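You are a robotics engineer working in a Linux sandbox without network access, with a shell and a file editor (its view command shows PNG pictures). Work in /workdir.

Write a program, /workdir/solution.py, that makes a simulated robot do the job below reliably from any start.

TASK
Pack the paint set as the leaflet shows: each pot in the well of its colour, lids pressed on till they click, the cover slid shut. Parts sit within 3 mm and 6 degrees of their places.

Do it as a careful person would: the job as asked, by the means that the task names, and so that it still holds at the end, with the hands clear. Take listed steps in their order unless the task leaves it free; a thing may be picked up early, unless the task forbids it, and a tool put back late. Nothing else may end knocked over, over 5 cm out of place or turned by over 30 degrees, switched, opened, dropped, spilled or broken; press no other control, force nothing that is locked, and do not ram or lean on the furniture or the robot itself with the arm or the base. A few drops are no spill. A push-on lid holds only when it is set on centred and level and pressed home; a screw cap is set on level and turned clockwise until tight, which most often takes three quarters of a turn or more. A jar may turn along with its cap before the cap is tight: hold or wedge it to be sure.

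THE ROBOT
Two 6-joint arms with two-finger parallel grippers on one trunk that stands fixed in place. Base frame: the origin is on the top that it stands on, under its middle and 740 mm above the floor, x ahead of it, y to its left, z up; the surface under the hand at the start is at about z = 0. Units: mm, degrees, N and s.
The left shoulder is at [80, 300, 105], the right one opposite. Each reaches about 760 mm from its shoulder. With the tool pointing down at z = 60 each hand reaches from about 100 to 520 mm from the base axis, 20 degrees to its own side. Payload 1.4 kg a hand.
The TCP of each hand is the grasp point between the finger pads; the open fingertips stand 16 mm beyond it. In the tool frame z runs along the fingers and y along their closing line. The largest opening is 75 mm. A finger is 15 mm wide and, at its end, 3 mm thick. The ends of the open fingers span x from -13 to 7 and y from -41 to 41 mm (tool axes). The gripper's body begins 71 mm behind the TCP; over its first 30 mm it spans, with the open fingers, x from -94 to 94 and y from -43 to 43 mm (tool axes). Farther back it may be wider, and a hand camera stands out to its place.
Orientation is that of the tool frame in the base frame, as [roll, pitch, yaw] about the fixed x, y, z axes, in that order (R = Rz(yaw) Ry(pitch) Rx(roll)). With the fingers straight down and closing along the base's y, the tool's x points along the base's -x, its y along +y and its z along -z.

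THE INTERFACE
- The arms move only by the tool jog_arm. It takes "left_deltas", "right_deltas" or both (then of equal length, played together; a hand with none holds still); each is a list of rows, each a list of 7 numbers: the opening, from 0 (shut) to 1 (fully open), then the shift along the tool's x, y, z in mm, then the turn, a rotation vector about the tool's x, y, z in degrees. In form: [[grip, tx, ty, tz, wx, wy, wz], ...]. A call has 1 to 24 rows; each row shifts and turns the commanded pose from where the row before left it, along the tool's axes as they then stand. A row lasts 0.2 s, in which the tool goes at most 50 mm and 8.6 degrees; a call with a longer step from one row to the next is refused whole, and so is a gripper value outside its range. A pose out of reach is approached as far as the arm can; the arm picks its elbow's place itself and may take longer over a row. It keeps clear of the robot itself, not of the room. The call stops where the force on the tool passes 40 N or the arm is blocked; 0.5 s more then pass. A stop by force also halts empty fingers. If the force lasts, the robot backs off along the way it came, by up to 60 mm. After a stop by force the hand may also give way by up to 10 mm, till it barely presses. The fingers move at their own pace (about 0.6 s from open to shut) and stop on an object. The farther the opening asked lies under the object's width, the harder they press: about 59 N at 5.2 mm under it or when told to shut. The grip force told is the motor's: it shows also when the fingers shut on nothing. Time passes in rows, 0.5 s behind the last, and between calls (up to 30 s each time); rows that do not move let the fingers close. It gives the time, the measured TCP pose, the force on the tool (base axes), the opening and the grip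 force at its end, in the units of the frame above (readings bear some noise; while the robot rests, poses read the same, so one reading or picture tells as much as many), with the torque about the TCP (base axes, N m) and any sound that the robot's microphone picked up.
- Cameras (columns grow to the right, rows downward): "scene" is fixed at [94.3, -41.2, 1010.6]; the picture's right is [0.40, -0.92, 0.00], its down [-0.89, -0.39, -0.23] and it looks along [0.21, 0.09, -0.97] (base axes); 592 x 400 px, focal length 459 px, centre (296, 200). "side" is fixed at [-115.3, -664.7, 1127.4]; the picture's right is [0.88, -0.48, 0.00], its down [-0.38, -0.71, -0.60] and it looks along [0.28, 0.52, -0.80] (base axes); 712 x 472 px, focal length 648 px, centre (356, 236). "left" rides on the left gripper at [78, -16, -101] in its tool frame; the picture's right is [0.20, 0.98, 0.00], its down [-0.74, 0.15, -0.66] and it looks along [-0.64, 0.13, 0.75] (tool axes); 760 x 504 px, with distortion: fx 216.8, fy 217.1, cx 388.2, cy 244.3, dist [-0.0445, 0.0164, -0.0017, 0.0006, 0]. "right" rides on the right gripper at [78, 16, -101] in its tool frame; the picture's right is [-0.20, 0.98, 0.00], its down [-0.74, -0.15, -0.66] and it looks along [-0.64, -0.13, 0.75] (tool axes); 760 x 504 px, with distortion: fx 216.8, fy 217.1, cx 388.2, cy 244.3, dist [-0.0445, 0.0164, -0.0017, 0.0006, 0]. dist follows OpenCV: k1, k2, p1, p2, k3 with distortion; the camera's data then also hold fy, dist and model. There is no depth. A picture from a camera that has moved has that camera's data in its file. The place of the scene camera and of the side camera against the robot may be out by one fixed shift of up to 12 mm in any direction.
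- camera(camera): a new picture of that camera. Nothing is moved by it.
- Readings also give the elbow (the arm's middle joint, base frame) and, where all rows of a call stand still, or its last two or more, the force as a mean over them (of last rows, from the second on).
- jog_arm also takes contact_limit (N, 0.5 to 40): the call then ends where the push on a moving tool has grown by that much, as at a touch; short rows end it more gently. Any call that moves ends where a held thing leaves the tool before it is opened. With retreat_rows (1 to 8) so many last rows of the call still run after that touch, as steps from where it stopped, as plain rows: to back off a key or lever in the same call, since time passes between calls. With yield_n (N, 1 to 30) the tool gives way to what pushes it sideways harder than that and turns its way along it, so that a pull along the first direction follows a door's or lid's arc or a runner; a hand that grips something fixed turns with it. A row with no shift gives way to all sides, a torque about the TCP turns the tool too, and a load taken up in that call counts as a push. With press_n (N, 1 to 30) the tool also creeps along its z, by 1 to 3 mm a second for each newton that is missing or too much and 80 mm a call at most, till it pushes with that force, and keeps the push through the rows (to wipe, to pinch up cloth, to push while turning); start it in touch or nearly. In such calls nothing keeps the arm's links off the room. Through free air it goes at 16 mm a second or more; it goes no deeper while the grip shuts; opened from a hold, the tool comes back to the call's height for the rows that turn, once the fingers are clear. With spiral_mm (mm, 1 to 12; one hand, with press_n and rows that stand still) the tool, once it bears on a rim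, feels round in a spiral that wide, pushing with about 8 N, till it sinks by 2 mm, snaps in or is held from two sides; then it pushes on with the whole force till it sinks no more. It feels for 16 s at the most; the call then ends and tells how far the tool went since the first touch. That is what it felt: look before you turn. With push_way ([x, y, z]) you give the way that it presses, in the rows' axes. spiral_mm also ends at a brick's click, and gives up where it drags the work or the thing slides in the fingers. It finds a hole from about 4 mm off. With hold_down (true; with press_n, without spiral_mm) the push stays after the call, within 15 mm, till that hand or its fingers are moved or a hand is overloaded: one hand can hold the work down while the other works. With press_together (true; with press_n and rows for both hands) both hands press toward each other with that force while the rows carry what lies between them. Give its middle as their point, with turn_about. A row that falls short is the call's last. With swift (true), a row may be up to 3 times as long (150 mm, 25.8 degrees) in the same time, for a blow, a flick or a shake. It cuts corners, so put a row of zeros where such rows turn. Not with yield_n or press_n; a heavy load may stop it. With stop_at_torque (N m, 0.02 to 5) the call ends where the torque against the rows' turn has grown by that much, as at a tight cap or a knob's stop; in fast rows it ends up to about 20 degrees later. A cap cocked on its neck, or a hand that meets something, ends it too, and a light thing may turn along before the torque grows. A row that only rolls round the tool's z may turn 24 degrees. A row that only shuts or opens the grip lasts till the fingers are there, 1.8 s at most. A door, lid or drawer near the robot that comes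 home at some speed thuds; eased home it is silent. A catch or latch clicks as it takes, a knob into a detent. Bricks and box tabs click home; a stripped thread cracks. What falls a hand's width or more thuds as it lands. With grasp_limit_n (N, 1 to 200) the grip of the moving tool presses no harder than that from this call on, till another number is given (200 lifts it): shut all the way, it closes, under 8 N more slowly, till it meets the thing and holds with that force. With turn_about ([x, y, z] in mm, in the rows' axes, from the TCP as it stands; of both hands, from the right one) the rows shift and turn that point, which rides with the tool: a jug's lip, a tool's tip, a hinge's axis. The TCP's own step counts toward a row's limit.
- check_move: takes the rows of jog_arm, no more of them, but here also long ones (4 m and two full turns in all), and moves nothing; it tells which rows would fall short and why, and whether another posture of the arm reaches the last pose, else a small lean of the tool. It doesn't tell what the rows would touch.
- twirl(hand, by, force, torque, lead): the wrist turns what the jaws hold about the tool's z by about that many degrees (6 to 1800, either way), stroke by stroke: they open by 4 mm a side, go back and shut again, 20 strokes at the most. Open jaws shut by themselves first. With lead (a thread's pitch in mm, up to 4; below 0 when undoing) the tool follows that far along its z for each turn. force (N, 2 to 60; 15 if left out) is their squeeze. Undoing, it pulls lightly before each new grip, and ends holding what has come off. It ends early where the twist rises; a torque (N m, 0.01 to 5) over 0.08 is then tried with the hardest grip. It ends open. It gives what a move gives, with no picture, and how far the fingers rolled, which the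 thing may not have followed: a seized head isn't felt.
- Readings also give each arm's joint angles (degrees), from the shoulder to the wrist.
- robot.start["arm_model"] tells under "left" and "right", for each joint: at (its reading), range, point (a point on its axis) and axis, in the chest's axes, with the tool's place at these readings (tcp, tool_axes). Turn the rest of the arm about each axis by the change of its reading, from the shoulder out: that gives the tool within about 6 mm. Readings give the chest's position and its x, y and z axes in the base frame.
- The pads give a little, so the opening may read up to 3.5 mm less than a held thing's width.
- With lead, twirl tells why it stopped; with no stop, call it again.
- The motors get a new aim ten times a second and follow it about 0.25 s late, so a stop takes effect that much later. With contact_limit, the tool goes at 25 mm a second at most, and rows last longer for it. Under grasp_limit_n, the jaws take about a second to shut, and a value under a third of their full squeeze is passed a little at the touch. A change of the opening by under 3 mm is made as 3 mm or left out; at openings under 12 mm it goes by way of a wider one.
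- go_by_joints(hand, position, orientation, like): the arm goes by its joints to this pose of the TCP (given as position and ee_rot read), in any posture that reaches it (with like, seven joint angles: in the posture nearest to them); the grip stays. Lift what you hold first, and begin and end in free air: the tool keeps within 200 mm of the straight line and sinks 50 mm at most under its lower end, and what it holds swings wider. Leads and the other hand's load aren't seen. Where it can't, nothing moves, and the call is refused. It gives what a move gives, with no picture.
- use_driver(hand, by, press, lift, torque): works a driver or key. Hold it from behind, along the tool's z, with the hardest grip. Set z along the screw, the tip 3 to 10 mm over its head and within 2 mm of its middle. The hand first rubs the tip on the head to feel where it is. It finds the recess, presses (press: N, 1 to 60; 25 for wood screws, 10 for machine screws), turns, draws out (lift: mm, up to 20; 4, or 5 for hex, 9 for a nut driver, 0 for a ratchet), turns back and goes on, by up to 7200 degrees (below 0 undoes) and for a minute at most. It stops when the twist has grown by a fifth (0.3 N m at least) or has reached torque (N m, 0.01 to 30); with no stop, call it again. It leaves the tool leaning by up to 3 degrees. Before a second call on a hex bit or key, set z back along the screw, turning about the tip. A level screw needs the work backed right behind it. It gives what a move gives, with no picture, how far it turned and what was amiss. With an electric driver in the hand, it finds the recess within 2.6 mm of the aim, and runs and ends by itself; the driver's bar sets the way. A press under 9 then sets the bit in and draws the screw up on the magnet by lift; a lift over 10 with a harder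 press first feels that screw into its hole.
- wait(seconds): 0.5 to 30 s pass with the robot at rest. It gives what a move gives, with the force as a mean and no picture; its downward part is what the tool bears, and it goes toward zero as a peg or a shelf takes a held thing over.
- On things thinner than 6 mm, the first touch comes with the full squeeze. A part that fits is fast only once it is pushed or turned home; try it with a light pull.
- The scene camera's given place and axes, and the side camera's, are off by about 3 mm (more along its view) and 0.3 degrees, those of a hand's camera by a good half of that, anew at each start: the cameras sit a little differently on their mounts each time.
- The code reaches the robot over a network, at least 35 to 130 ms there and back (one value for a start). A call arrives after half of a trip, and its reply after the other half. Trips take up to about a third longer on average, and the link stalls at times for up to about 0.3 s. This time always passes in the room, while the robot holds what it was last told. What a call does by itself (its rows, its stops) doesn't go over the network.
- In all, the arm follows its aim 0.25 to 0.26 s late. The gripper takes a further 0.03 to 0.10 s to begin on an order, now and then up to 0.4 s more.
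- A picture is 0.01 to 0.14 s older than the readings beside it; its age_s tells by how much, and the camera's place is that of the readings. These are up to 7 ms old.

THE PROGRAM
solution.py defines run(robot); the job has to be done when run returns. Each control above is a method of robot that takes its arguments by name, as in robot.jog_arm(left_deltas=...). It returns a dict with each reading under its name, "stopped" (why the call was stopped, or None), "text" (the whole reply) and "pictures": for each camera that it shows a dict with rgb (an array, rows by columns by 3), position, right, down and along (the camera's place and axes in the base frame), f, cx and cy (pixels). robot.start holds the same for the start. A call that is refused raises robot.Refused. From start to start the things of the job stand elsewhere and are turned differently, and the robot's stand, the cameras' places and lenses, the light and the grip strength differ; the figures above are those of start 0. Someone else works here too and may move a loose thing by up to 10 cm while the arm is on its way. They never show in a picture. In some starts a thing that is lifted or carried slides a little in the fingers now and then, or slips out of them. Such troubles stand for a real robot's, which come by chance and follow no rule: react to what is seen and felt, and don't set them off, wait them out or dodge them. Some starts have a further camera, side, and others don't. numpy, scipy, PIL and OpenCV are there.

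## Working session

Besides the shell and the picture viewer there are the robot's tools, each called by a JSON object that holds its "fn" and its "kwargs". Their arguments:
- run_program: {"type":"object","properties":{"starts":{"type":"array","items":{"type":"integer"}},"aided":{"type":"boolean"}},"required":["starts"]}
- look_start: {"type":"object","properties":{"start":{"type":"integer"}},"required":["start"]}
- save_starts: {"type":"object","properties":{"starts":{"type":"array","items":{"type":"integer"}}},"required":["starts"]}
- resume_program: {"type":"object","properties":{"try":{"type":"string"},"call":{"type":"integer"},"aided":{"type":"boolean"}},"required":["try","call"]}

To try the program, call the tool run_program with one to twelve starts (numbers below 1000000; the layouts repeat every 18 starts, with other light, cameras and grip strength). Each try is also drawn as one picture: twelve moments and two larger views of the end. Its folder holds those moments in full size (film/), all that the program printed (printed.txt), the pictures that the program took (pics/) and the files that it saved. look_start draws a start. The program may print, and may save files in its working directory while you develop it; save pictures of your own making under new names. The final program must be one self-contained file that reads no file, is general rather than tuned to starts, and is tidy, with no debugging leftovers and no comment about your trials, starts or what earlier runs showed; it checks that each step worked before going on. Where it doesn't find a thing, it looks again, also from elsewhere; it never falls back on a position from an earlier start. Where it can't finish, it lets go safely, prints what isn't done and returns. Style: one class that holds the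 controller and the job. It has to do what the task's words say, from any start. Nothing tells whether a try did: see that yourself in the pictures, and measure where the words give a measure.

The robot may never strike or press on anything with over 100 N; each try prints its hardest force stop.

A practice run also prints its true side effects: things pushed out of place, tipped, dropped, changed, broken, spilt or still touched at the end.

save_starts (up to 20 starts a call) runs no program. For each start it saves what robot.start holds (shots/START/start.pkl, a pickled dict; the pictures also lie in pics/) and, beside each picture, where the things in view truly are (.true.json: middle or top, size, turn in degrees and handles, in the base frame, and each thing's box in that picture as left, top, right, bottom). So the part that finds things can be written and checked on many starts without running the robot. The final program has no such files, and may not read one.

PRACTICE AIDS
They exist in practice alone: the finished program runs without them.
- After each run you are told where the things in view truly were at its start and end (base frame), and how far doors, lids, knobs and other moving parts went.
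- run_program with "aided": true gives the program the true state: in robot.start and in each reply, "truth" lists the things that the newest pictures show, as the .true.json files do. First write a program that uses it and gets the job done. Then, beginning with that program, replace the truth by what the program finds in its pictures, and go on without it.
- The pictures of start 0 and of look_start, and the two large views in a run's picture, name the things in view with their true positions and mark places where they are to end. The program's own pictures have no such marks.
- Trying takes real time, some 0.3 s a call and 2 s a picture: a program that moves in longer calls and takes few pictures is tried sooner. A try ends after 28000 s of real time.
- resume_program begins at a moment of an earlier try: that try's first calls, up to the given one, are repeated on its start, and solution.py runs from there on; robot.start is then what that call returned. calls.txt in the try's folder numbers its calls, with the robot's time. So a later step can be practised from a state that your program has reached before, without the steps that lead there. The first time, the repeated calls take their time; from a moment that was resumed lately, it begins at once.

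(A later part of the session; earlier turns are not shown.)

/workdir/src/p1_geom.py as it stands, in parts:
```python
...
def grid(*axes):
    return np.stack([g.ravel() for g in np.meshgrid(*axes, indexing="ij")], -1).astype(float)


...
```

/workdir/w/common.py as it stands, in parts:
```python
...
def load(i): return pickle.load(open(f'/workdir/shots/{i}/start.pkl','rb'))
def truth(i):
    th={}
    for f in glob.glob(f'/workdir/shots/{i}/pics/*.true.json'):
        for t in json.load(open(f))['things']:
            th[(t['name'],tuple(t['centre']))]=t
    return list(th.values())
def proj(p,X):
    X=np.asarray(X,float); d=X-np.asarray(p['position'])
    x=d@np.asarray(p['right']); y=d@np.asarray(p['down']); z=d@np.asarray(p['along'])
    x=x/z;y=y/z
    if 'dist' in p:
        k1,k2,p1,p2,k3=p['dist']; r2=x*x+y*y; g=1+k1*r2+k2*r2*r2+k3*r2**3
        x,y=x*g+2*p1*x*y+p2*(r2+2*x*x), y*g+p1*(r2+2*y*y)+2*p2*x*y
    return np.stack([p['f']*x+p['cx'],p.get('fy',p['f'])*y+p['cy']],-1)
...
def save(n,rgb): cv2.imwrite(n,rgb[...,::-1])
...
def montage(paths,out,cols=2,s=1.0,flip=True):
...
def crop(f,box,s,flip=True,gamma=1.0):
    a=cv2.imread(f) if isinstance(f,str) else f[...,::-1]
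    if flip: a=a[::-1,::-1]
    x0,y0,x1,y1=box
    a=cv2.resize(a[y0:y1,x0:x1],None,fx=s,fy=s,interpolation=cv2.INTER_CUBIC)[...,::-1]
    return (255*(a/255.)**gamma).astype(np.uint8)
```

```bash
cd /workdir; cat w/fit.py; cat w/f10.py
```

```text
from common import *
from kin import *
from scipy.optimize import least_squares
from scipy.ndimage import map_coordinates
def campose(p):
    R=np.stack([p['right'],p['down'],p['along']],1); u,_,v=np.linalg.svd(R); return T(p['position'],u@v)
def pj(p,Xc):
    x=Xc[...,0]/Xc[...,2];y=Xc[...,1]/Xc[...,2]
    if 'dist' in p:
        k1,k2,p1,p2,k3=p['dist']; r2=x*x+y*y; g=1+k1*r2+k2*r2*r2+k3*r2**3
        x,y=x*g+2*p1*x*y+p2*(r2+2*x*x), y*g+p1*(r2+2*y*y)+2*p2*x*y
    return np.stack([p['f']*x+p['cx']+OFF,p.get('fy',p['f'])*y+p['cy']+OFF],-1)
OFF=0.0
def ap(M,X): return X@M[:3,:3].T+M[:3,3]
P0=dict(H=53.,hx=95.,hy=65.,ix=87.85,iy=57.8,lipx=66.,ze=44.,zr=49.1,ry=62.1,lx=84.9,ly=54.9,zl=29.,zf=10.1,zw=10.1,wp=43.,wy=20.,wr=15.7,dr=15.7,sp=43.,sw=2.3,sy=-16.,px=87.8,py=57.75)
def model(P):
    g=type('g',(),P); E=[]
    def L(tag,a,b,n): 
        t=(np.arange(n)+.5)/n; a=np.array(a,float);b=np.array(b,float)
        E.append((tag,a+t[:,None]*(b-a),np.tile((b-a)/np.linalg.norm(b-a),(n,1))))
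    def C(tag,c,r,n):
        t=np.arange(n)*2*np.pi/n; E.append((tag,np.array(c)+r*np.c_[np.cos(t),np.sin(t),0*t],np.c_[-np.sin(t),np.cos(t),0*t]))
    L('rimo',(-g.hx,-g.hy,g.H),(-g.hx,g.hy,g.H),30); L('rimi',(-g.px,-g.py,g.H),(-g.px,g.py,g.H),26)
    L('endo',(g.hx,-60,g.ze),(g.hx,60,g.ze),30); L('endi',(g.ix,-56,g.ze),(g.ix,56,g.ze),26)
    for s in(-1,1):
        L('rimo',(-g.hx,s*g.hy,g.H),(g.lipx,s*g.hy,g.H),40); L('rimi',(-g.px,s*g.py,g.H),(g.lipx,s*g.py,g.H),36)
        L('lip',(g.lipx,s*g.py,g.H),(g.lipx,s*g.hy,g.H),3)
        L('rail',(g.lipx+2,s*g.hy,g.zr),(g.hx,s*g.hy,g.zr),6); L('raili',(g.lipx+2,s*g.ry,g.zr),(g.hx,s*g.ry,g.zr),6)
        L('shelf',(g.lipx,s*g.iy,g.ze),(g.ix,s*g.iy,g.ze),5)
        L('foot',(-g.hx,s*g.hy,0),(g.hx,s*g.hy,0),20); L('foot',(s*g.hx,-g.hy,0),(s*g.hx,g.hy,0),14)
        for t in(-1,1): L('post',(s*g.hx,t*g.hy,2),(s*g.hx,t*g.hy,44),6)
        for k in range(4):
            L('ledge',((k-2)*g.sp+4,s*g.ly,g.zl),((k-1)*g.sp-4,s*g.ly,g.zl),6)
            L('floor',((k-2)*g.sp+4,s*g.ly,g.zf),((k-1)*g.sp-4,s*g.ly,g.zf),6)
        for a,b in((-50,g.sy-4),(g.sy+4,50)):
            L('ledge',(s*g.lx,a,g.zl),(s*g.lx,b,g.zl),8); L('floor',(s*g.lx,a,g.zf),(s*g.lx,b,g.zf),8)
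        for t in(-1,1):
            for k in(-1,0,1): L('slot',(k*g.sp+t*g.sw,s*g.ly,g.zf+2),(k*g.sp+t*g.sw,s*g.ly,g.zl-3),4)
            L('slot',(s*g.lx,g.sy+t*g.sw,g.zf+2),(s*g.lx,g.sy+t*g.sw,g.zl-3),4)
    for k in range(4):
        C('well',((k-1.5)*g.wp,g.wy,g.zf),g.wr,24); C('disc',((k-1.5)*g.wp,g.wy,g.zw),g.dr,24)
    B=[((-g.hx,-g.hy,0),(-g.ix,g.hy,g.H)),((g.ix,-g.hy,0),(g.hx,g.hy,g.ze))]
    for s in(-1,1):
        B+=[((-g.hx,s*g.iy,0),(g.lipx,s*g.hy,g.H)),((g.lipx,s*g.iy,0),(g.hx,s*g.hy,g.ze)),((g.lipx,s*g.ry,0),(g.hx,s*g.hy,g.zr)),((-g.ix,s*g.ly,0),(g.ix,s*g.iy,g.zl)),((s*g.lx,-g.iy,0),(s*g.ix,g.iy,g.zl))]
    B=np.array(B,float); B=np.stack([B.min(1),B.max(1)],1)
    return np.concatenate([[t]*len(x) for t,x,_ in E]),np.vstack([x for _,x,_ in E]),np.vstack([d for _,_,d in E]),B
def visible(X,eye,B,eps=.25):
    d=eye-X; d=np.where(np.abs(d)<1e-9,1e-9,d)
    t0=(B[None,:,0]+eps-X[:,None])/d[:,None]; t1=(B[None,:,1]-eps-X[:,None])/d[:,None]
    lo=np.minimum(t0,t1).max(2); hi=np.maximum(t0,t1).min(2)
    return ~((hi>np.maximum(lo,0))&(lo<1)).any(1)
def prep(p):
    im=p['rgb'].astype(np.float32); p['log']=cv2.GaussianBlur(im,(0,0),.7)
    g=cv2.GaussianBlur(im,(0,0),1.5)
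    dark=((g.max(2)<95)&(g[...,0]-g[...,2]<.12*g.max(2)+3)&(g.max(2)-g.min(2)<25)).astype(np.uint8)
    dark=cv2.morphologyEx(dark,cv2.MORPH_OPEN,np.ones((3,3)))
    n,lab=cv2.connectedComponents(dark); dark=(lab==lab[480,370])&(lab>0)
    dark[:190]=0
    p['mask']=cv2.dilate(dark.astype(np.uint8),np.ones((7,7)))
def search(p,M,X,D,B,R,vis=None):
    Xc=ap(M,X); u=pj(p,Xc); u2=pj(p,ap(M,X+.5*D)); t=u2-u; ln=np.linalg.norm(t,axis=1); t/=ln[:,None]+1e-9; n=np.c_[-t[:,1],t[:,0]]
    h,w=p['rgb'].shape[:2]
    ok=(Xc[:,2]>10)&(np.abs(Xc[:,:2]).max(1)<2.2*Xc[:,2])&(u[:,0]>4)&(u[:,0]<w-5)&(u[:,1]>4)&(u[:,1]<h-5)&visible(X,inv(M)[:3,3],B)&(ln>.15)
    if vis is not None: ok&=vis
    ui=np.clip(np.nan_to_num(u).round().astype(int),0,[w-1,h-1]); ok&=p['mask'][ui[:,1],ui[:,0]]==0
    s=np.arange(-R-1,R+1.01,.5); prof=0
    for a in(-1.5,0,1.5):
        q=(u[:,None]+s[None,:,None]*n[:,None]+a*t[:,None]).astype(np.float32)
        prof=prof+cv2.remap(p['log'],q[...,0],q[...,1],cv2.INTER_CUBIC,borderMode=cv2.BORDER_REPLICATE)/3
    g=np.linalg.norm(prof[:,2:]-prof[:,:-2],axis=2); s=s[1:-1]
    peak=(g[:,1:-1]>=g[:,2:])&(g[:,1:-1]>g[:,:-2])
    sc=np.where(peak,np.minimum(g[:,1:-1],25)*np.exp(-.5*(s[1:-1]/(.7*R))**2),0); k=sc.argmax(1)+1; i=np.arange(len(X))
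    a,b,c=g[i,k-1],g[i,k],g[i,k+1]; off=s[k]+.25*(a-c)/(a-2*b+c-1e-9)
    ok&=(sc.max(1)>0)&(b>4)
    return ok,u+off[:,None]*n,n,b
def upd(M,x): return M@T(x[:3],rot(np.asarray(x[3:])/100))
def refine(p,M,X,D,B,Rs,vis=None):
    for R in Rs:
        ok,q,n,b=search(p,M,X,D,B,R,vis)
        f=lambda x:np.r_[((pj(p,ap(upd(M,x),X[ok]))-q[ok])*n[ok]).sum(1),x*.02]
        r=least_squares(f,np.zeros(6),loss='cauchy',f_scale=max(.4,R/5)); M=upd(M,r.x)
    return M,ok.sum(),np.median(np.abs(r.fun[:-6]))
def wells(p):
    hsv=cv2.cvtColor(cv2.GaussianBlur(p['rgb'],(0,0),1),cv2.COLOR_RGB2HSV).astype(int); h,s,v=hsv[...,0],hsv[...,1],hsv[...,2]
    out=[]
    for m in(((h<6)|(h>172))&(s>140),(h>20)&(h<32)&(s>170),(h>45)&(h<80)&(s>100),(h>100)&(h<120)&(s>110)):
        n,lab,st,c=cv2.connectedComponentsWithStats((m&(v>35)).astype(np.uint8)); out.append(c[1:][st[1:,4]>80])
    return out
def draw(p,M,X,B,s=2,box=None):
    im=cv2.resize(p['rgb'],None,fx=s,fy=s,interpolation=cv2.INTER_CUBIC); Xc=ap(M,X); u=pj(p,Xc)[visible(X,inv(M)[:3,3],B)&(Xc[:,2]>10)]
    for a in u: 
        if np.abs(a).max()<2000: cv2.circle(im,tuple((((a+.5)*s-.5)*16).round().astype(int)),16,(255,0,255),-1,cv2.LINE_AA,4)
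    return im
def objpose(t,z0=True): return T([*t['centre'][:2],0],Rz(t['yaw']))
from fit import *
import warnings; warnings.simplefilter('ignore')
np.set_printoptions(suppress=True,linewidth=200,precision=2)
G=[]
for st in (3,5,9,15):
    L=pickle.load(open(f'/workdir/runs/006_start{st}/log.pkl','rb'))
    for h in('left','right'):
        G.append((h,[(e['pic'],inv(campose(e['pic']))@pose(e['r'],h),e['r'][h+'_grip_width']) for e in L['log'] if e['kind']=='pic' and e['cam']==h and e['tag']=='fing']))
for st in range(18):
    if st in(3,5,9,15): continue
    S=load(st)
    for h in('left','right'): G.append((h,[(S['pictures'][h],inv(campose(S['pictures'][h]))@pose(S,h),S[h+'_grip_width'])]))
# params per finger (near, far): xi0 xi1 xo0 xo1 t0 t1 zt
P=np.array([-9,-36,7,7,3,16,16., -9,-36,7,7,3,16,16.])
def fmodel(P,h,w):
    X=[];D=[];Sg=[];t=np.linspace(0,1,14)[:,None]; side=-1 if h=='left' else 1
    for f,s in((0,side),(1,-side)):
        xi0,xi1,xo0,xo1,t0,t1,zt=P[7*f:7*f+7]
        segs=[((xo0,s*(w/2+t0),12),(xo1,s*(w/2+t1),-22),s)]
        if w>45 or (f==1 and w>20): segs.append(((xi0,s*w/2,12),(xi1,s*w/2,-22),-s))
        for a,b,sg in segs:
            a=np.array(a,float);b=np.array(b,float); X.append(a+t*(b-a)); D.append(np.tile((b-a)/np.linalg.norm(b-a),(14,1))); Sg+=[sg]*14
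    return np.vstack(X),np.vstack(D),np.array(Sg)
def fsearch(p,M,X,D,Sg,R):
    u=pj(p,ap(M,X)); t=pj(p,ap(M,X+.5*D))-u; t/=np.linalg.norm(t,axis=1)[:,None]; n=np.c_[-t[:,1],t[:,0]]; n*=(np.sign(n[:,0])*Sg)[:,None]
    s=np.arange(-R-1,R+1.01,.5); g=cv2.GaussianBlur(p['rgb'].astype(np.float32).mean(2),(0,0),.7)
    q=(u[:,None]+s[None,:,None]*n[:,None]).astype(np.float32); prof=cv2.remap(g,q[...,0],q[...,1],cv2.INTER_CUBIC)
    g=prof[:,2:]-prof[:,:-2]; s=s[1:-1]; k=(np.minimum(g[:,1:-1],30+.01*g[:,1:-1])*np.exp(-.5*(s[1:-1]/R)**2)).argmax(1)+1; i=np.arange(len(X)); a,b,c=g[i,k-1],g[i,k],g[i,k+1]
    off=s[k]+np.clip(.25*(a-c)/(a-2*b+c-1e-9),-.5,.5)
    return b>5,u+off[:,None]*n,n
E=np.zeros((len(G),3))
for R in (10,7,5,4,3,2,2):
    obs=[[fsearch(p,M@T(E[i]),*fmodel(P,h,w),R) for p,M,w in g] for i,(h,g) in enumerate(G)]
    def f(x):
        P=x[:14];E=x[14:].reshape(-1,3); out=[]
        for i,(h,g) in enumerate(G):
            for (p,M,w),(ok,q,n) in zip(g,obs[i]): out.append(((pj(p,ap(M@T(E[i]),fmodel(P,h,w)[0]))-q)*n).sum(1)[ok])
        return np.r_[np.concatenate(out),E.ravel()*.1,E.mean(0)*10,(P[6::7]-16)]
    r=least_squares(f,np.r_[P,E.ravel()],loss='cauchy',f_scale=max(.3,R/6),max_nfev=6); P=r.x[:14];E=r.x[14:].reshape(-1,3)
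    print(R,P,np.median(np.abs(r.fun)).round(2),E.std(0))
print(E[:12].T)
ims=[]
for i,j in((0,0),(0,2),(5,0),(11,0)):
    h,g=G[i];p,M,w=g[j]; ims.append(draw(p,M@T(E[i]),fmodel(P,h,w)[0],np.zeros((1,2,3)),4)[4*190:4*300,4*290:4*480])
montage(ims,'m.png',2)
```

```bash
cd /workdir; ls runs/003_start0 runs/003_start0/pics; ls shots/0/pics; cat shots/0/pics/*scene.true.json | head -c 3500; cat w/exp2.py
```

```text
runs/003_start0:
calls.txt
film
film.png
log.pkl
pics
printed.txt
solution.py

runs/003_start0/pics:
000_left.json
000_left.png
000_right.json
000_right.png
000_scene.json
000_scene.png
000_side.json
000_side.png
003_left.json
003_left.png
005_left.json
005_left.png
007_left.json
007_left.png
010_left.json
010_left.png
012_left.json
012_left.png
014_left.json
014_left.png
016_left.json
016_left.png
019_left.json
019_left.png
021_left.json
021_left.png
024_left.json
024_left.png
026_left.json
026_left.png
029_left.json
029_left.png
031_left.json
031_left.png
033_left.json
033_left.png
036_left.json
036_left.png
039_left.json
039_left.png
041_left.json
041_left.png
044_left.json
044_left.png
045_scene.json
045_scene.png
046_side.json
046_side.png
000_left.json
000_left.png
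000_left.true.json
000_right.json
000_right.png
000_right.true.json
000_scene.json
000_scene.png
000_scene.true.json
000_side.json
000_side.png
000_side.true.json
{"time_s": 0.0, "things": [{"name": "paint case", "centre": [318.0, 82.0, 26.0], "size": [190.0, 130.0, 53.0], "yaw": -85.0, "tilt": 0, "foot_top_z": [0.0, 53.0], "box": [233, 142, 336, 228]}, {"name": "long divider", "centre": [300.0, 312.0, 14.0], "size": [175.0, 4.0, 22.0], "yaw": 0.0, "tilt": 0, "foot_top_z": [3.0, 25.0], "box": [170, 120, 207, 191]}, {"name": "short divider", "centre": [300.0, 277.0, 14.0], "size": [115.0, 4.0, 22.0], "yaw": 0.0, "tilt": 0, "foot_top_z": [3.0, 25.0], "box": [190, 137, 215, 185]}, {"name": "short divider", "centre": [300.0, 242.0, 14.0], "size": [115.0, 4.0, 22.0], "yaw": 0.0, "tilt": 0, "foot_top_z": [3.0, 25.0], "box": [204, 143, 229, 191]}, {"name": "short divider", "centre": [300.0, 207.0, 14.0], "size": [115.0, 4.0, 22.0], "yaw": 0.0, "tilt": 0, "foot_top_z": [3.0, 25.0], "box": [219, 149, 243, 197]}, {"name": "paint pot", "centre": [446.0, -49.0, 16.0], "size": [30.0, 30.0, 32.0], "yaw": 110.0, "tilt": 0, "foot_top_z": [0.0, 32.0], "box": [354, 150, 368, 166]}, {"name": "paint pot", "centre": [462.0, 154.0, 16.0], "size": [30.0, 30.0, 32.0], "yaw": 57.0, "tilt": 0, "foot_top_z": [0.0, 32.0], "box": [275, 111, 288, 128]}, {"name": "paint pot", "centre": [353.0, -139.0, 16.0], "size": [30.0, 30.0, 32.0], "yaw": 165.0, "tilt": 0, "foot_top_z": [0.0, 32.0], "box": [376, 203, 392, 219]}, {"name": "paint pot", "centre": [113.0, 81.0, 16.0], "size": [30.0, 30.0, 32.0], "yaw": 134.0, "tilt": 0, "foot_top_z": [0.0, 32.0], "box": [240, 265, 255, 280]}, {"name": "chunky brush", "centre": [263.0, -71.0, 6.0], "size": [152.0, 12.0, 12.0], "yaw": 15.0, "tilt": 0, "foot_top_z": [0.0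, 12.0], "box": [333, 203, 345, 272]}, {"name": "sliding cover", "centre": [267.0, -298.0, 10.0], "size": [186.0, 122.0, 20.0], "yaw": -83.0, "tilt": 0, "foot_top_z": [0.0, 20.0], "box": [389, 238, 485, 311]}, {"name": "pot lid", "centre": [448.0, 254.0, 6.0], "size": [32.0, 32.0, 11.0], "yaw": 48.0, "tilt": 0, "foot_top_z": [0.0, 11.0], "box": [233, 103, 247, 118]}, {"name": "pot lid", "centre": [59.0, -71.0, 6.0], "size": [32.0, 32.0, 11.0], "yaw": -174.0, "tilt": 0, "foot_top_z": [0.0, 11.0], "box": [296, 317, 311, 334]}, {"name": "pot lid", "centre": [225.0, -152.0, 6.0], "size": [32.0, 32.0, 11.0], "yaw": 53.0, "tilt": 0, "foot_top_z": [0.0, 11.0], "box": [360, 260, 375, 275]}, {"name": "pot lid", "centre": [128.0, 14.0, 6.0], "size": [32.0, 32.0, 11.0], "yaw": 124.0, "tilt": 0, "foot_top_z": [0.0, 11.0], "box": [271, 271, 287, 286]}, {"name": "umbrella piece", "centre": [363.0, -506.0, 141.0], "size": [56.0, 57.0, 25.0], "yaw": -70.0, "tilt": 0, "foot_top_z": [128.0, 153.0], "box": [565, 254, 592, 284]}]}def run(robot):
    d=Dev(robot); rng=np.random.default_rng(1)
    c=d.things('paint case')[0]; C=np.array(c['centre'])
    for h in('left','right'):
        base=np.array([60,300 if h=='left' else -300.])
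        home=d.cmd[h].copy()
        dist=np.linalg.norm(C[:2]-base)
        if dist>520: continue
        d.jmove(h,T([250,base[1],130],down(0,10)))
        n=0
        for it in range(400):
            yawr=rng.uniform(-110,110); pitch=rng.choice([0,0,10,20,-10]); roll=rng.choice([0,0,0,12,-12])
            rad=np.degrees(np.arctan2(*(C[:2]-base)[::-1]))
            R=Rz(rad)@Ry(-pitch)@Rx(roll)@down(yawr)
            p=C+np.r_[-R[:2,0]*rng.uniform(20,70)+rng.uniform(-35,35,2),0]; p[2]=rng.uniform(90,130)
            if p[0]>430: continue
            if d.jmove(h,T(p,R)) is None: continue
            d.snap(h,'case'); n+=1
            if n>=24: break
        d.jmove(h,T([250,base[1],130],down(0,10)))
    d.save()
```

View /workdir/start0/pics/000_side.png

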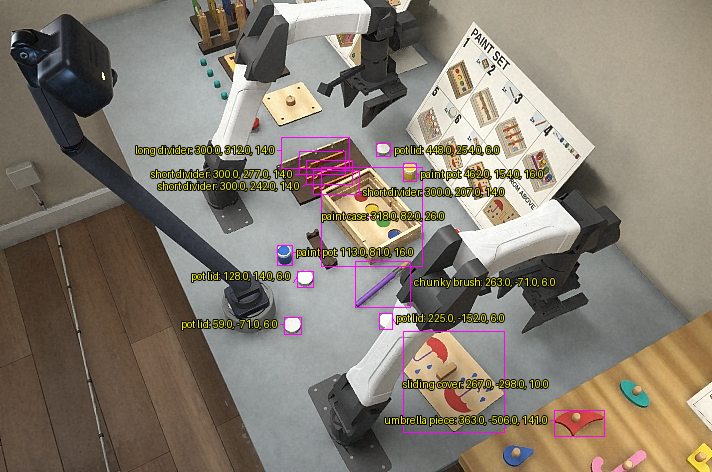

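```bash
cd /workdir/w; python -c "
from common import *
import glob
fs=sorted(glob.glob('../runs/003_start0/pics/0*_left.png'))[1:]
montage(fs,'m.png',5,0.4)
"
```

```text
(no output)
```

View /workdir/w/m.png

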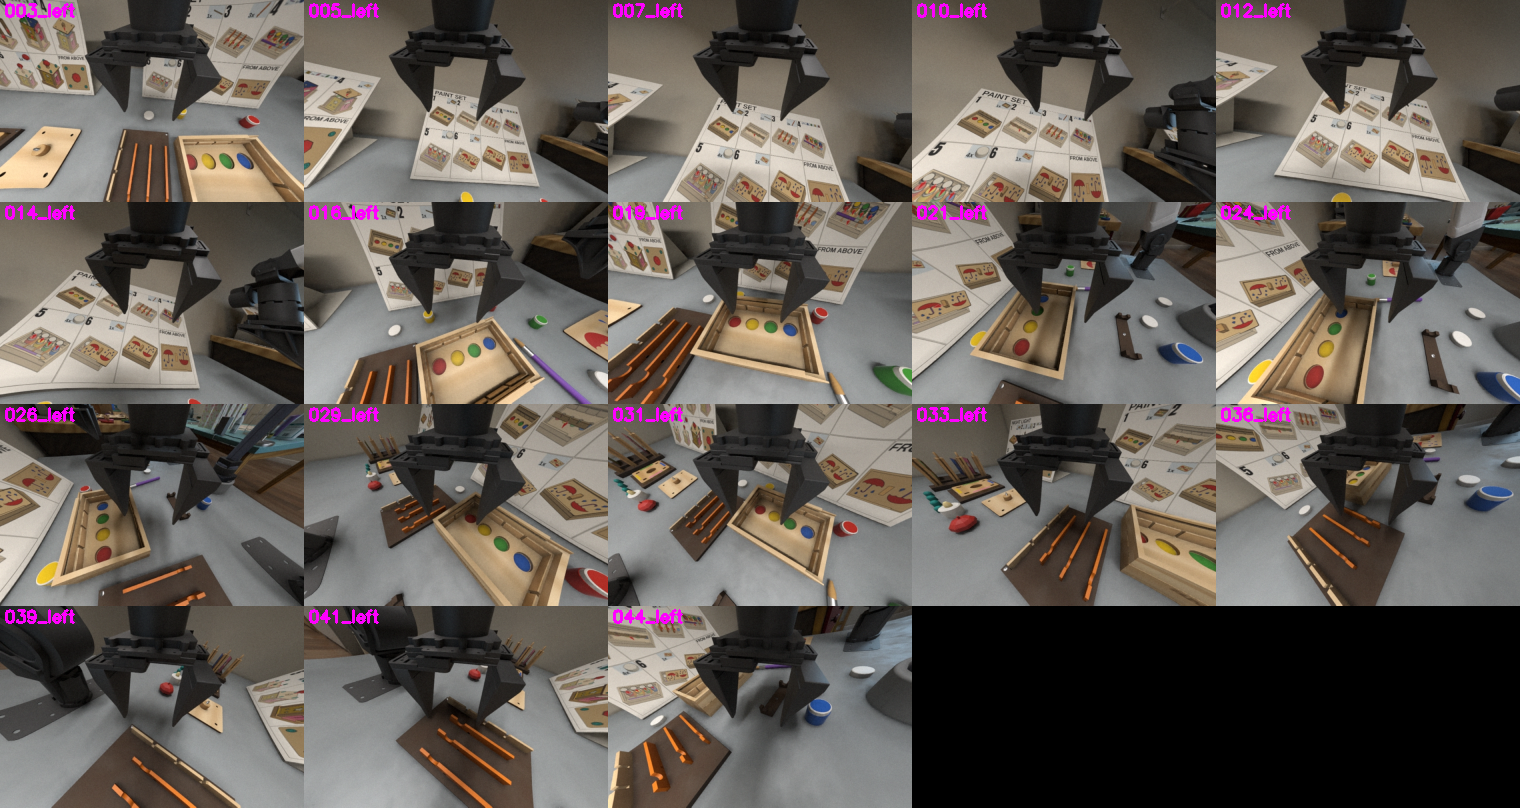

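```bash
cd /workdir/w; python -c "
from common import *
a=crop('../runs/003_start0/pics/010_left.png',(0,250,560,504),2.6)
b=crop('../runs/003_start0/pics/014_left.png',(0,180,560,470),2.6)
save('m.png',np.vstack([a,b]))
"
```

```text
(no output)
```

View /workdir/w/m.png

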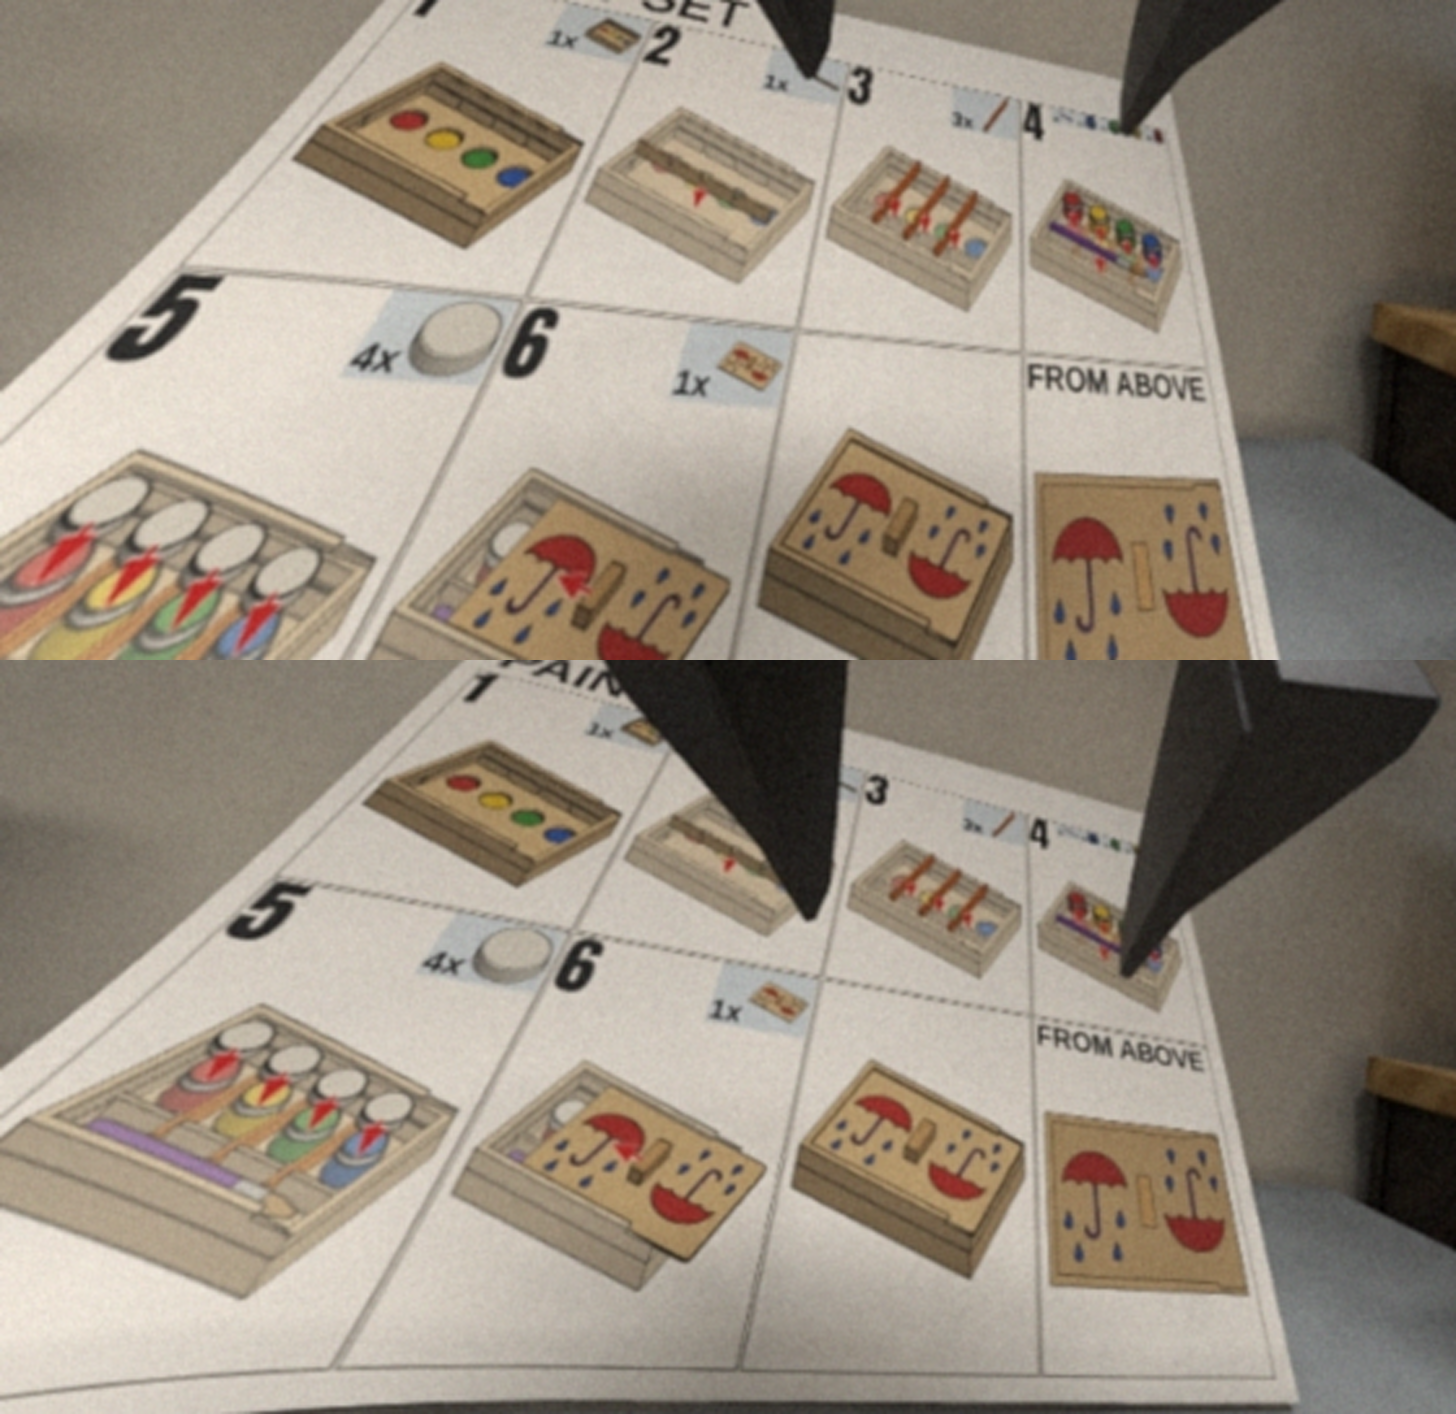

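```bash
cd /workdir/w; python -c "
from common import *
ims=[]
for i in range(18):
    a=load(i)['pictures']['side']['rgb']; ims.append(cv2.resize(a,(474,314),interpolation=cv2.INTER_AREA))
montage(ims[:16],'m.png',4,1,False)
"
```

```text
(no output)
```

View /workdir/w/m.png

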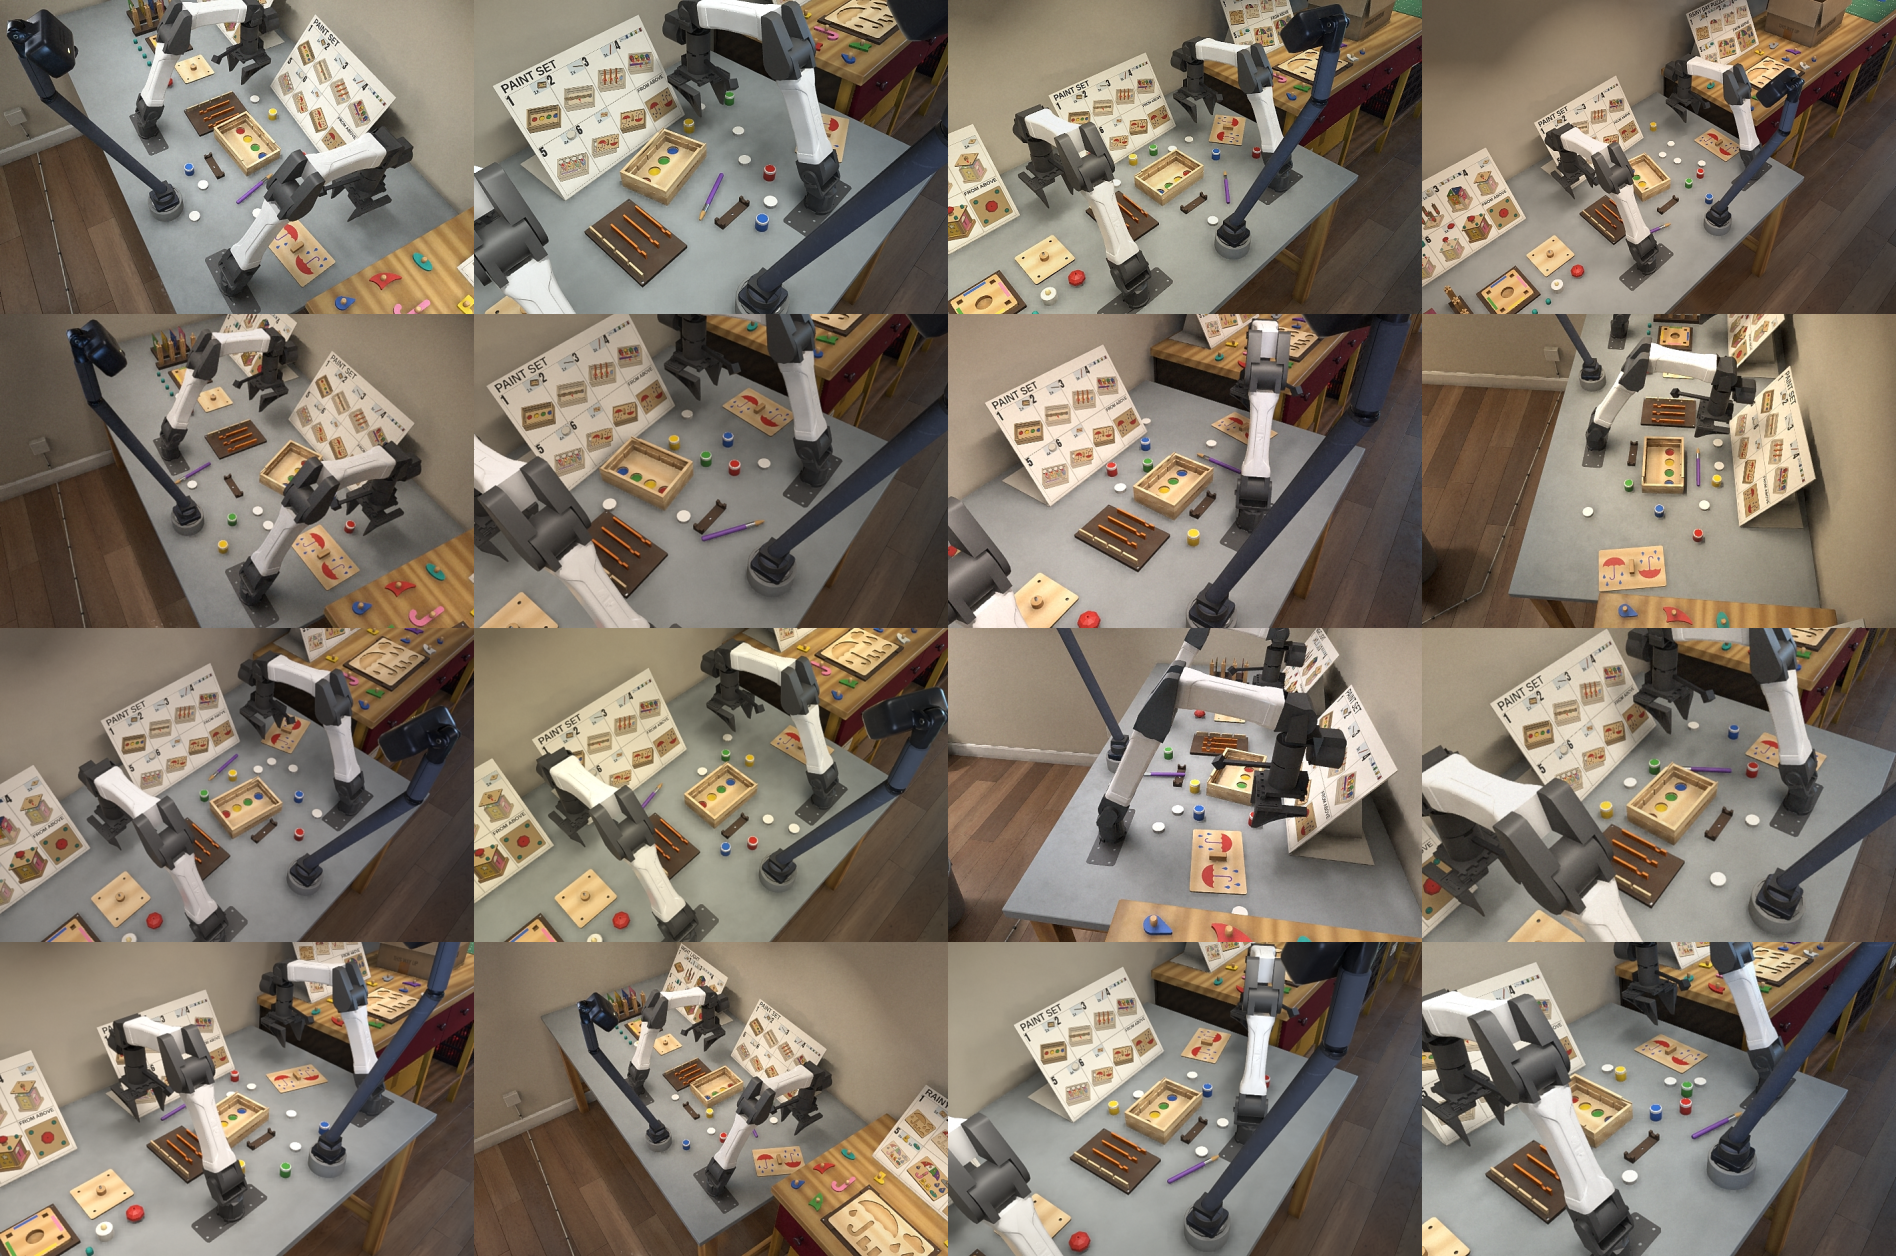

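```bash
cd /workdir/w; cat > c1.py <<'E'
from common import *
import matplotlib; matplotlib.use('Agg')
import matplotlib.pyplot as plt
def table_colour(p):
    g=np.stack(np.meshgrid(np.arange(0,480,8.),np.arange(-450,450,8.),[0.]),-1).reshape(-1,3)
    d=(g-p['position'])@p['along']; u=proj(p,g[d>20]); h,w=p['rgb'].shape[:2]
    u=u[(u>=0).all(1)&(u[:,0]<w-1)&(u[:,1]<h-1)].round().astype(int)
    c=cv2.GaussianBlur(p['rgb'],(0,0),1.5)[u[:,1],u[:,0]].astype(float)
    c=c[(np.ptp(c,axis=1)<.25*c.max(1))&(c.max(1)>70)]
    return np.median(c/c.mean(1,keepdims=True),0)*np.median(c.mean(1)),len(c)
fig,ax=plt.subplots(3,4,figsize=(20,13)); 
for j,cam in enumerate(('scene','side','left','right')):
    H=[];C=[]
    for i in range(18):
        p=load(i)['pictures'][cam]; t,n=table_colour(p)
        if j in(0,2): print(cam,i,t.round(0),n,end=' | ')
        im=cv2.GaussianBlur(p['rgb'].astype(np.float32),(0,0),.8)/t.astype(np.float32)
        hsv=cv2.cvtColor(im,cv2.COLOR_RGB2HSV)
        for th in truth(i):
            if th['name'] in('paint pot','pot lid','chunky brush','short divider','long divider','sliding cover','paint case'):
                s=np.array(th['size']); g=np.random.default_rng(0).uniform(-.5,.5,(int(s[0]*s[1]/30)+30,3))*s*[.9,.9,0]
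                a=np.radians(th['yaw']); g=g@np.array([[np.cos(a),np.sin(a),0],[-np.sin(a),np.cos(a),0],[0,0,1]])+th['centre']
                if ((g-p['position'])@p['along']).min()<20: continue
                u=proj(p,g).round().astype(int); h,w=im.shape[:2]; u=u[(u>=0).all(1)&(u[:,0]<w)&(u[:,1]<h)]
                H.append(hsv[u[:,1],u[:,0]]); C.append(np.clip(im[u[:,1],u[:,0]]*.5,0,1))
    H=np.vstack(H);C=np.vstack(C); hue=(H[:,0]+60)%360-60
    ax[0,j].scatter(hue,H[:,1],c=C,s=2); ax[0,j].set_title(cam)
    m=(hue<65)&(hue>-25); ax[1,j].scatter(hue[m],H[m,1],c=C[m],s=2); ax[2,j].scatter(H[:,1],H[:,2],c=C,s=2)
    for a in ax[:,j]: a.grid(alpha=.3)
plt.tight_layout(); plt.savefig('m.png',dpi=80)
E
python c1.py
```

```text
Traceback (most recent call last):
  File "/workdir/w/c1.py", line 2, in <module>
    import matplotlib; matplotlib.use('Agg')
    ^^^^^^^^^^^^^^^^^
ModuleNotFoundError: No module named 'matplotlib'
```

```bash
cd /workdir/w; cat >> common.py <<'E'
def scatter(x,y,c,xr,yr,xs,ys,size=(480,400)):
    im=np.full((size[1],size[0],3),30,np.uint8)
    X=lambda v:(v-xr[0])/(xr[1]-xr[0])*size[0]; Y=lambda v:size[1]-(v-yr[0])/(yr[1]-yr[0])*size[1]
    for v in np.arange(np.ceil(xr[0]/xs)*xs,xr[1],xs): cv2.line(im,(int(X(v)),0),(int(X(v)),size[1]),(70,70,70)); cv2.putText(im,'%g'%round(v,3),(int(X(v)),size[1]-3),0,.35,(255,255,255))
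    for v in np.arange(np.ceil(yr[0]/ys)*ys,yr[1],ys): cv2.line(im,(0,int(Y(v))),(size[0],int(Y(v))),(70,70,70)); cv2.putText(im,'%g'%round(v,3),(0,int(Y(v))),0,.35,(255,255,255))
    a=X(np.asarray(x)).astype(int);b=Y(np.asarray(y)).astype(int); ok=(a>=0)&(a<size[0]-1)&(b>=0)&(b<size[1]-1)
    c=np.broadcast_to(c,(len(a),3))
    for i in(0,1):
        for j in(0,1): im[b[ok]+i,a[ok]+j]=c[ok]
    return im
E
sed -i '/matplotlib/d; /^fig,ax/c\P=[[],[],[]]' c1.py; python - <<'E'
s=open('/workdir/w/c1.py').read()
s=s[:s.index("    ax[0,j]")]+'''    C=(C*255).astype(np.uint8)
    P[0].append(scatter(hue,H[:,1],C,(-60,300),(0,1),30,.1)); P[1].append(scatter(hue,H[:,1],C,(-25,65),(0,1),10,.1)); P[2].append(scatter(H[:,1],H[:,2],C,(0,1),(0,2.4),.1,.2))
save('m.png',np.vstack([np.hstack(r) for r in P]))
'''
open('/workdir/w/c1.py','w').write(s)
E
python c1.py
```

```text
scene 0 [149. 152. 151.] 5099 | scene 1 [146. 150. 146.] 5200 | scene 2 [149. 145. 133.] 4347 | scene 3 [154. 154. 150.] 5213 | scene 4 [142. 144. 137.] 5102 | scene 5 [133. 132. 125.] 5218 | scene 6 [173. 159. 150.] 5053 | scene 7 [146. 147. 136.] 4766 | scene 8 [138. 137. 135.] 5178 | scene 9 [133. 136. 130.] 4967 | scene 10 [140. 144. 146.] 4367 | scene 11 [185. 178. 167.] 4824 | scene 12 [140. 139. 135.] 5001 | scene 13 [154. 148. 137.] 5074 | scene 14 [152. 147. 143.] 5055 | scene 15 [153. 154. 151.] 4939 | scene 16 [138. 142. 144.] 5056 | scene 17 [172. 169. 162.] 4331 | left 0 [136. 138. 137.] 886 | left 1 [128. 137. 134.] 820 | left 2 [161. 157. 142.] 876 | left 3 [125. 127. 122.] 801 | left 4 [117. 115. 107.] 763 | left 5 [115. 118. 114.] 769 | left 6 [157. 157. 153.] 925 | left 7 [154. 150. 136.] 883 | left 8 [109. 110. 111.] 925 | left 9 [146. 142. 130.] 856 | left 10 [100.  98.  92.] 710 | left 11 [145.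 140. 132.] 830 | left 12 [125. 125. 121.] 907 | left 13 [120. 116. 107.] 638 | left 14 [134. 134. 130.] 871 | left 15 [146. 149. 146.] 742 | left 16 [130. 135. 135.] 863 | left 17 [144. 143. 136.] 830 | 
```

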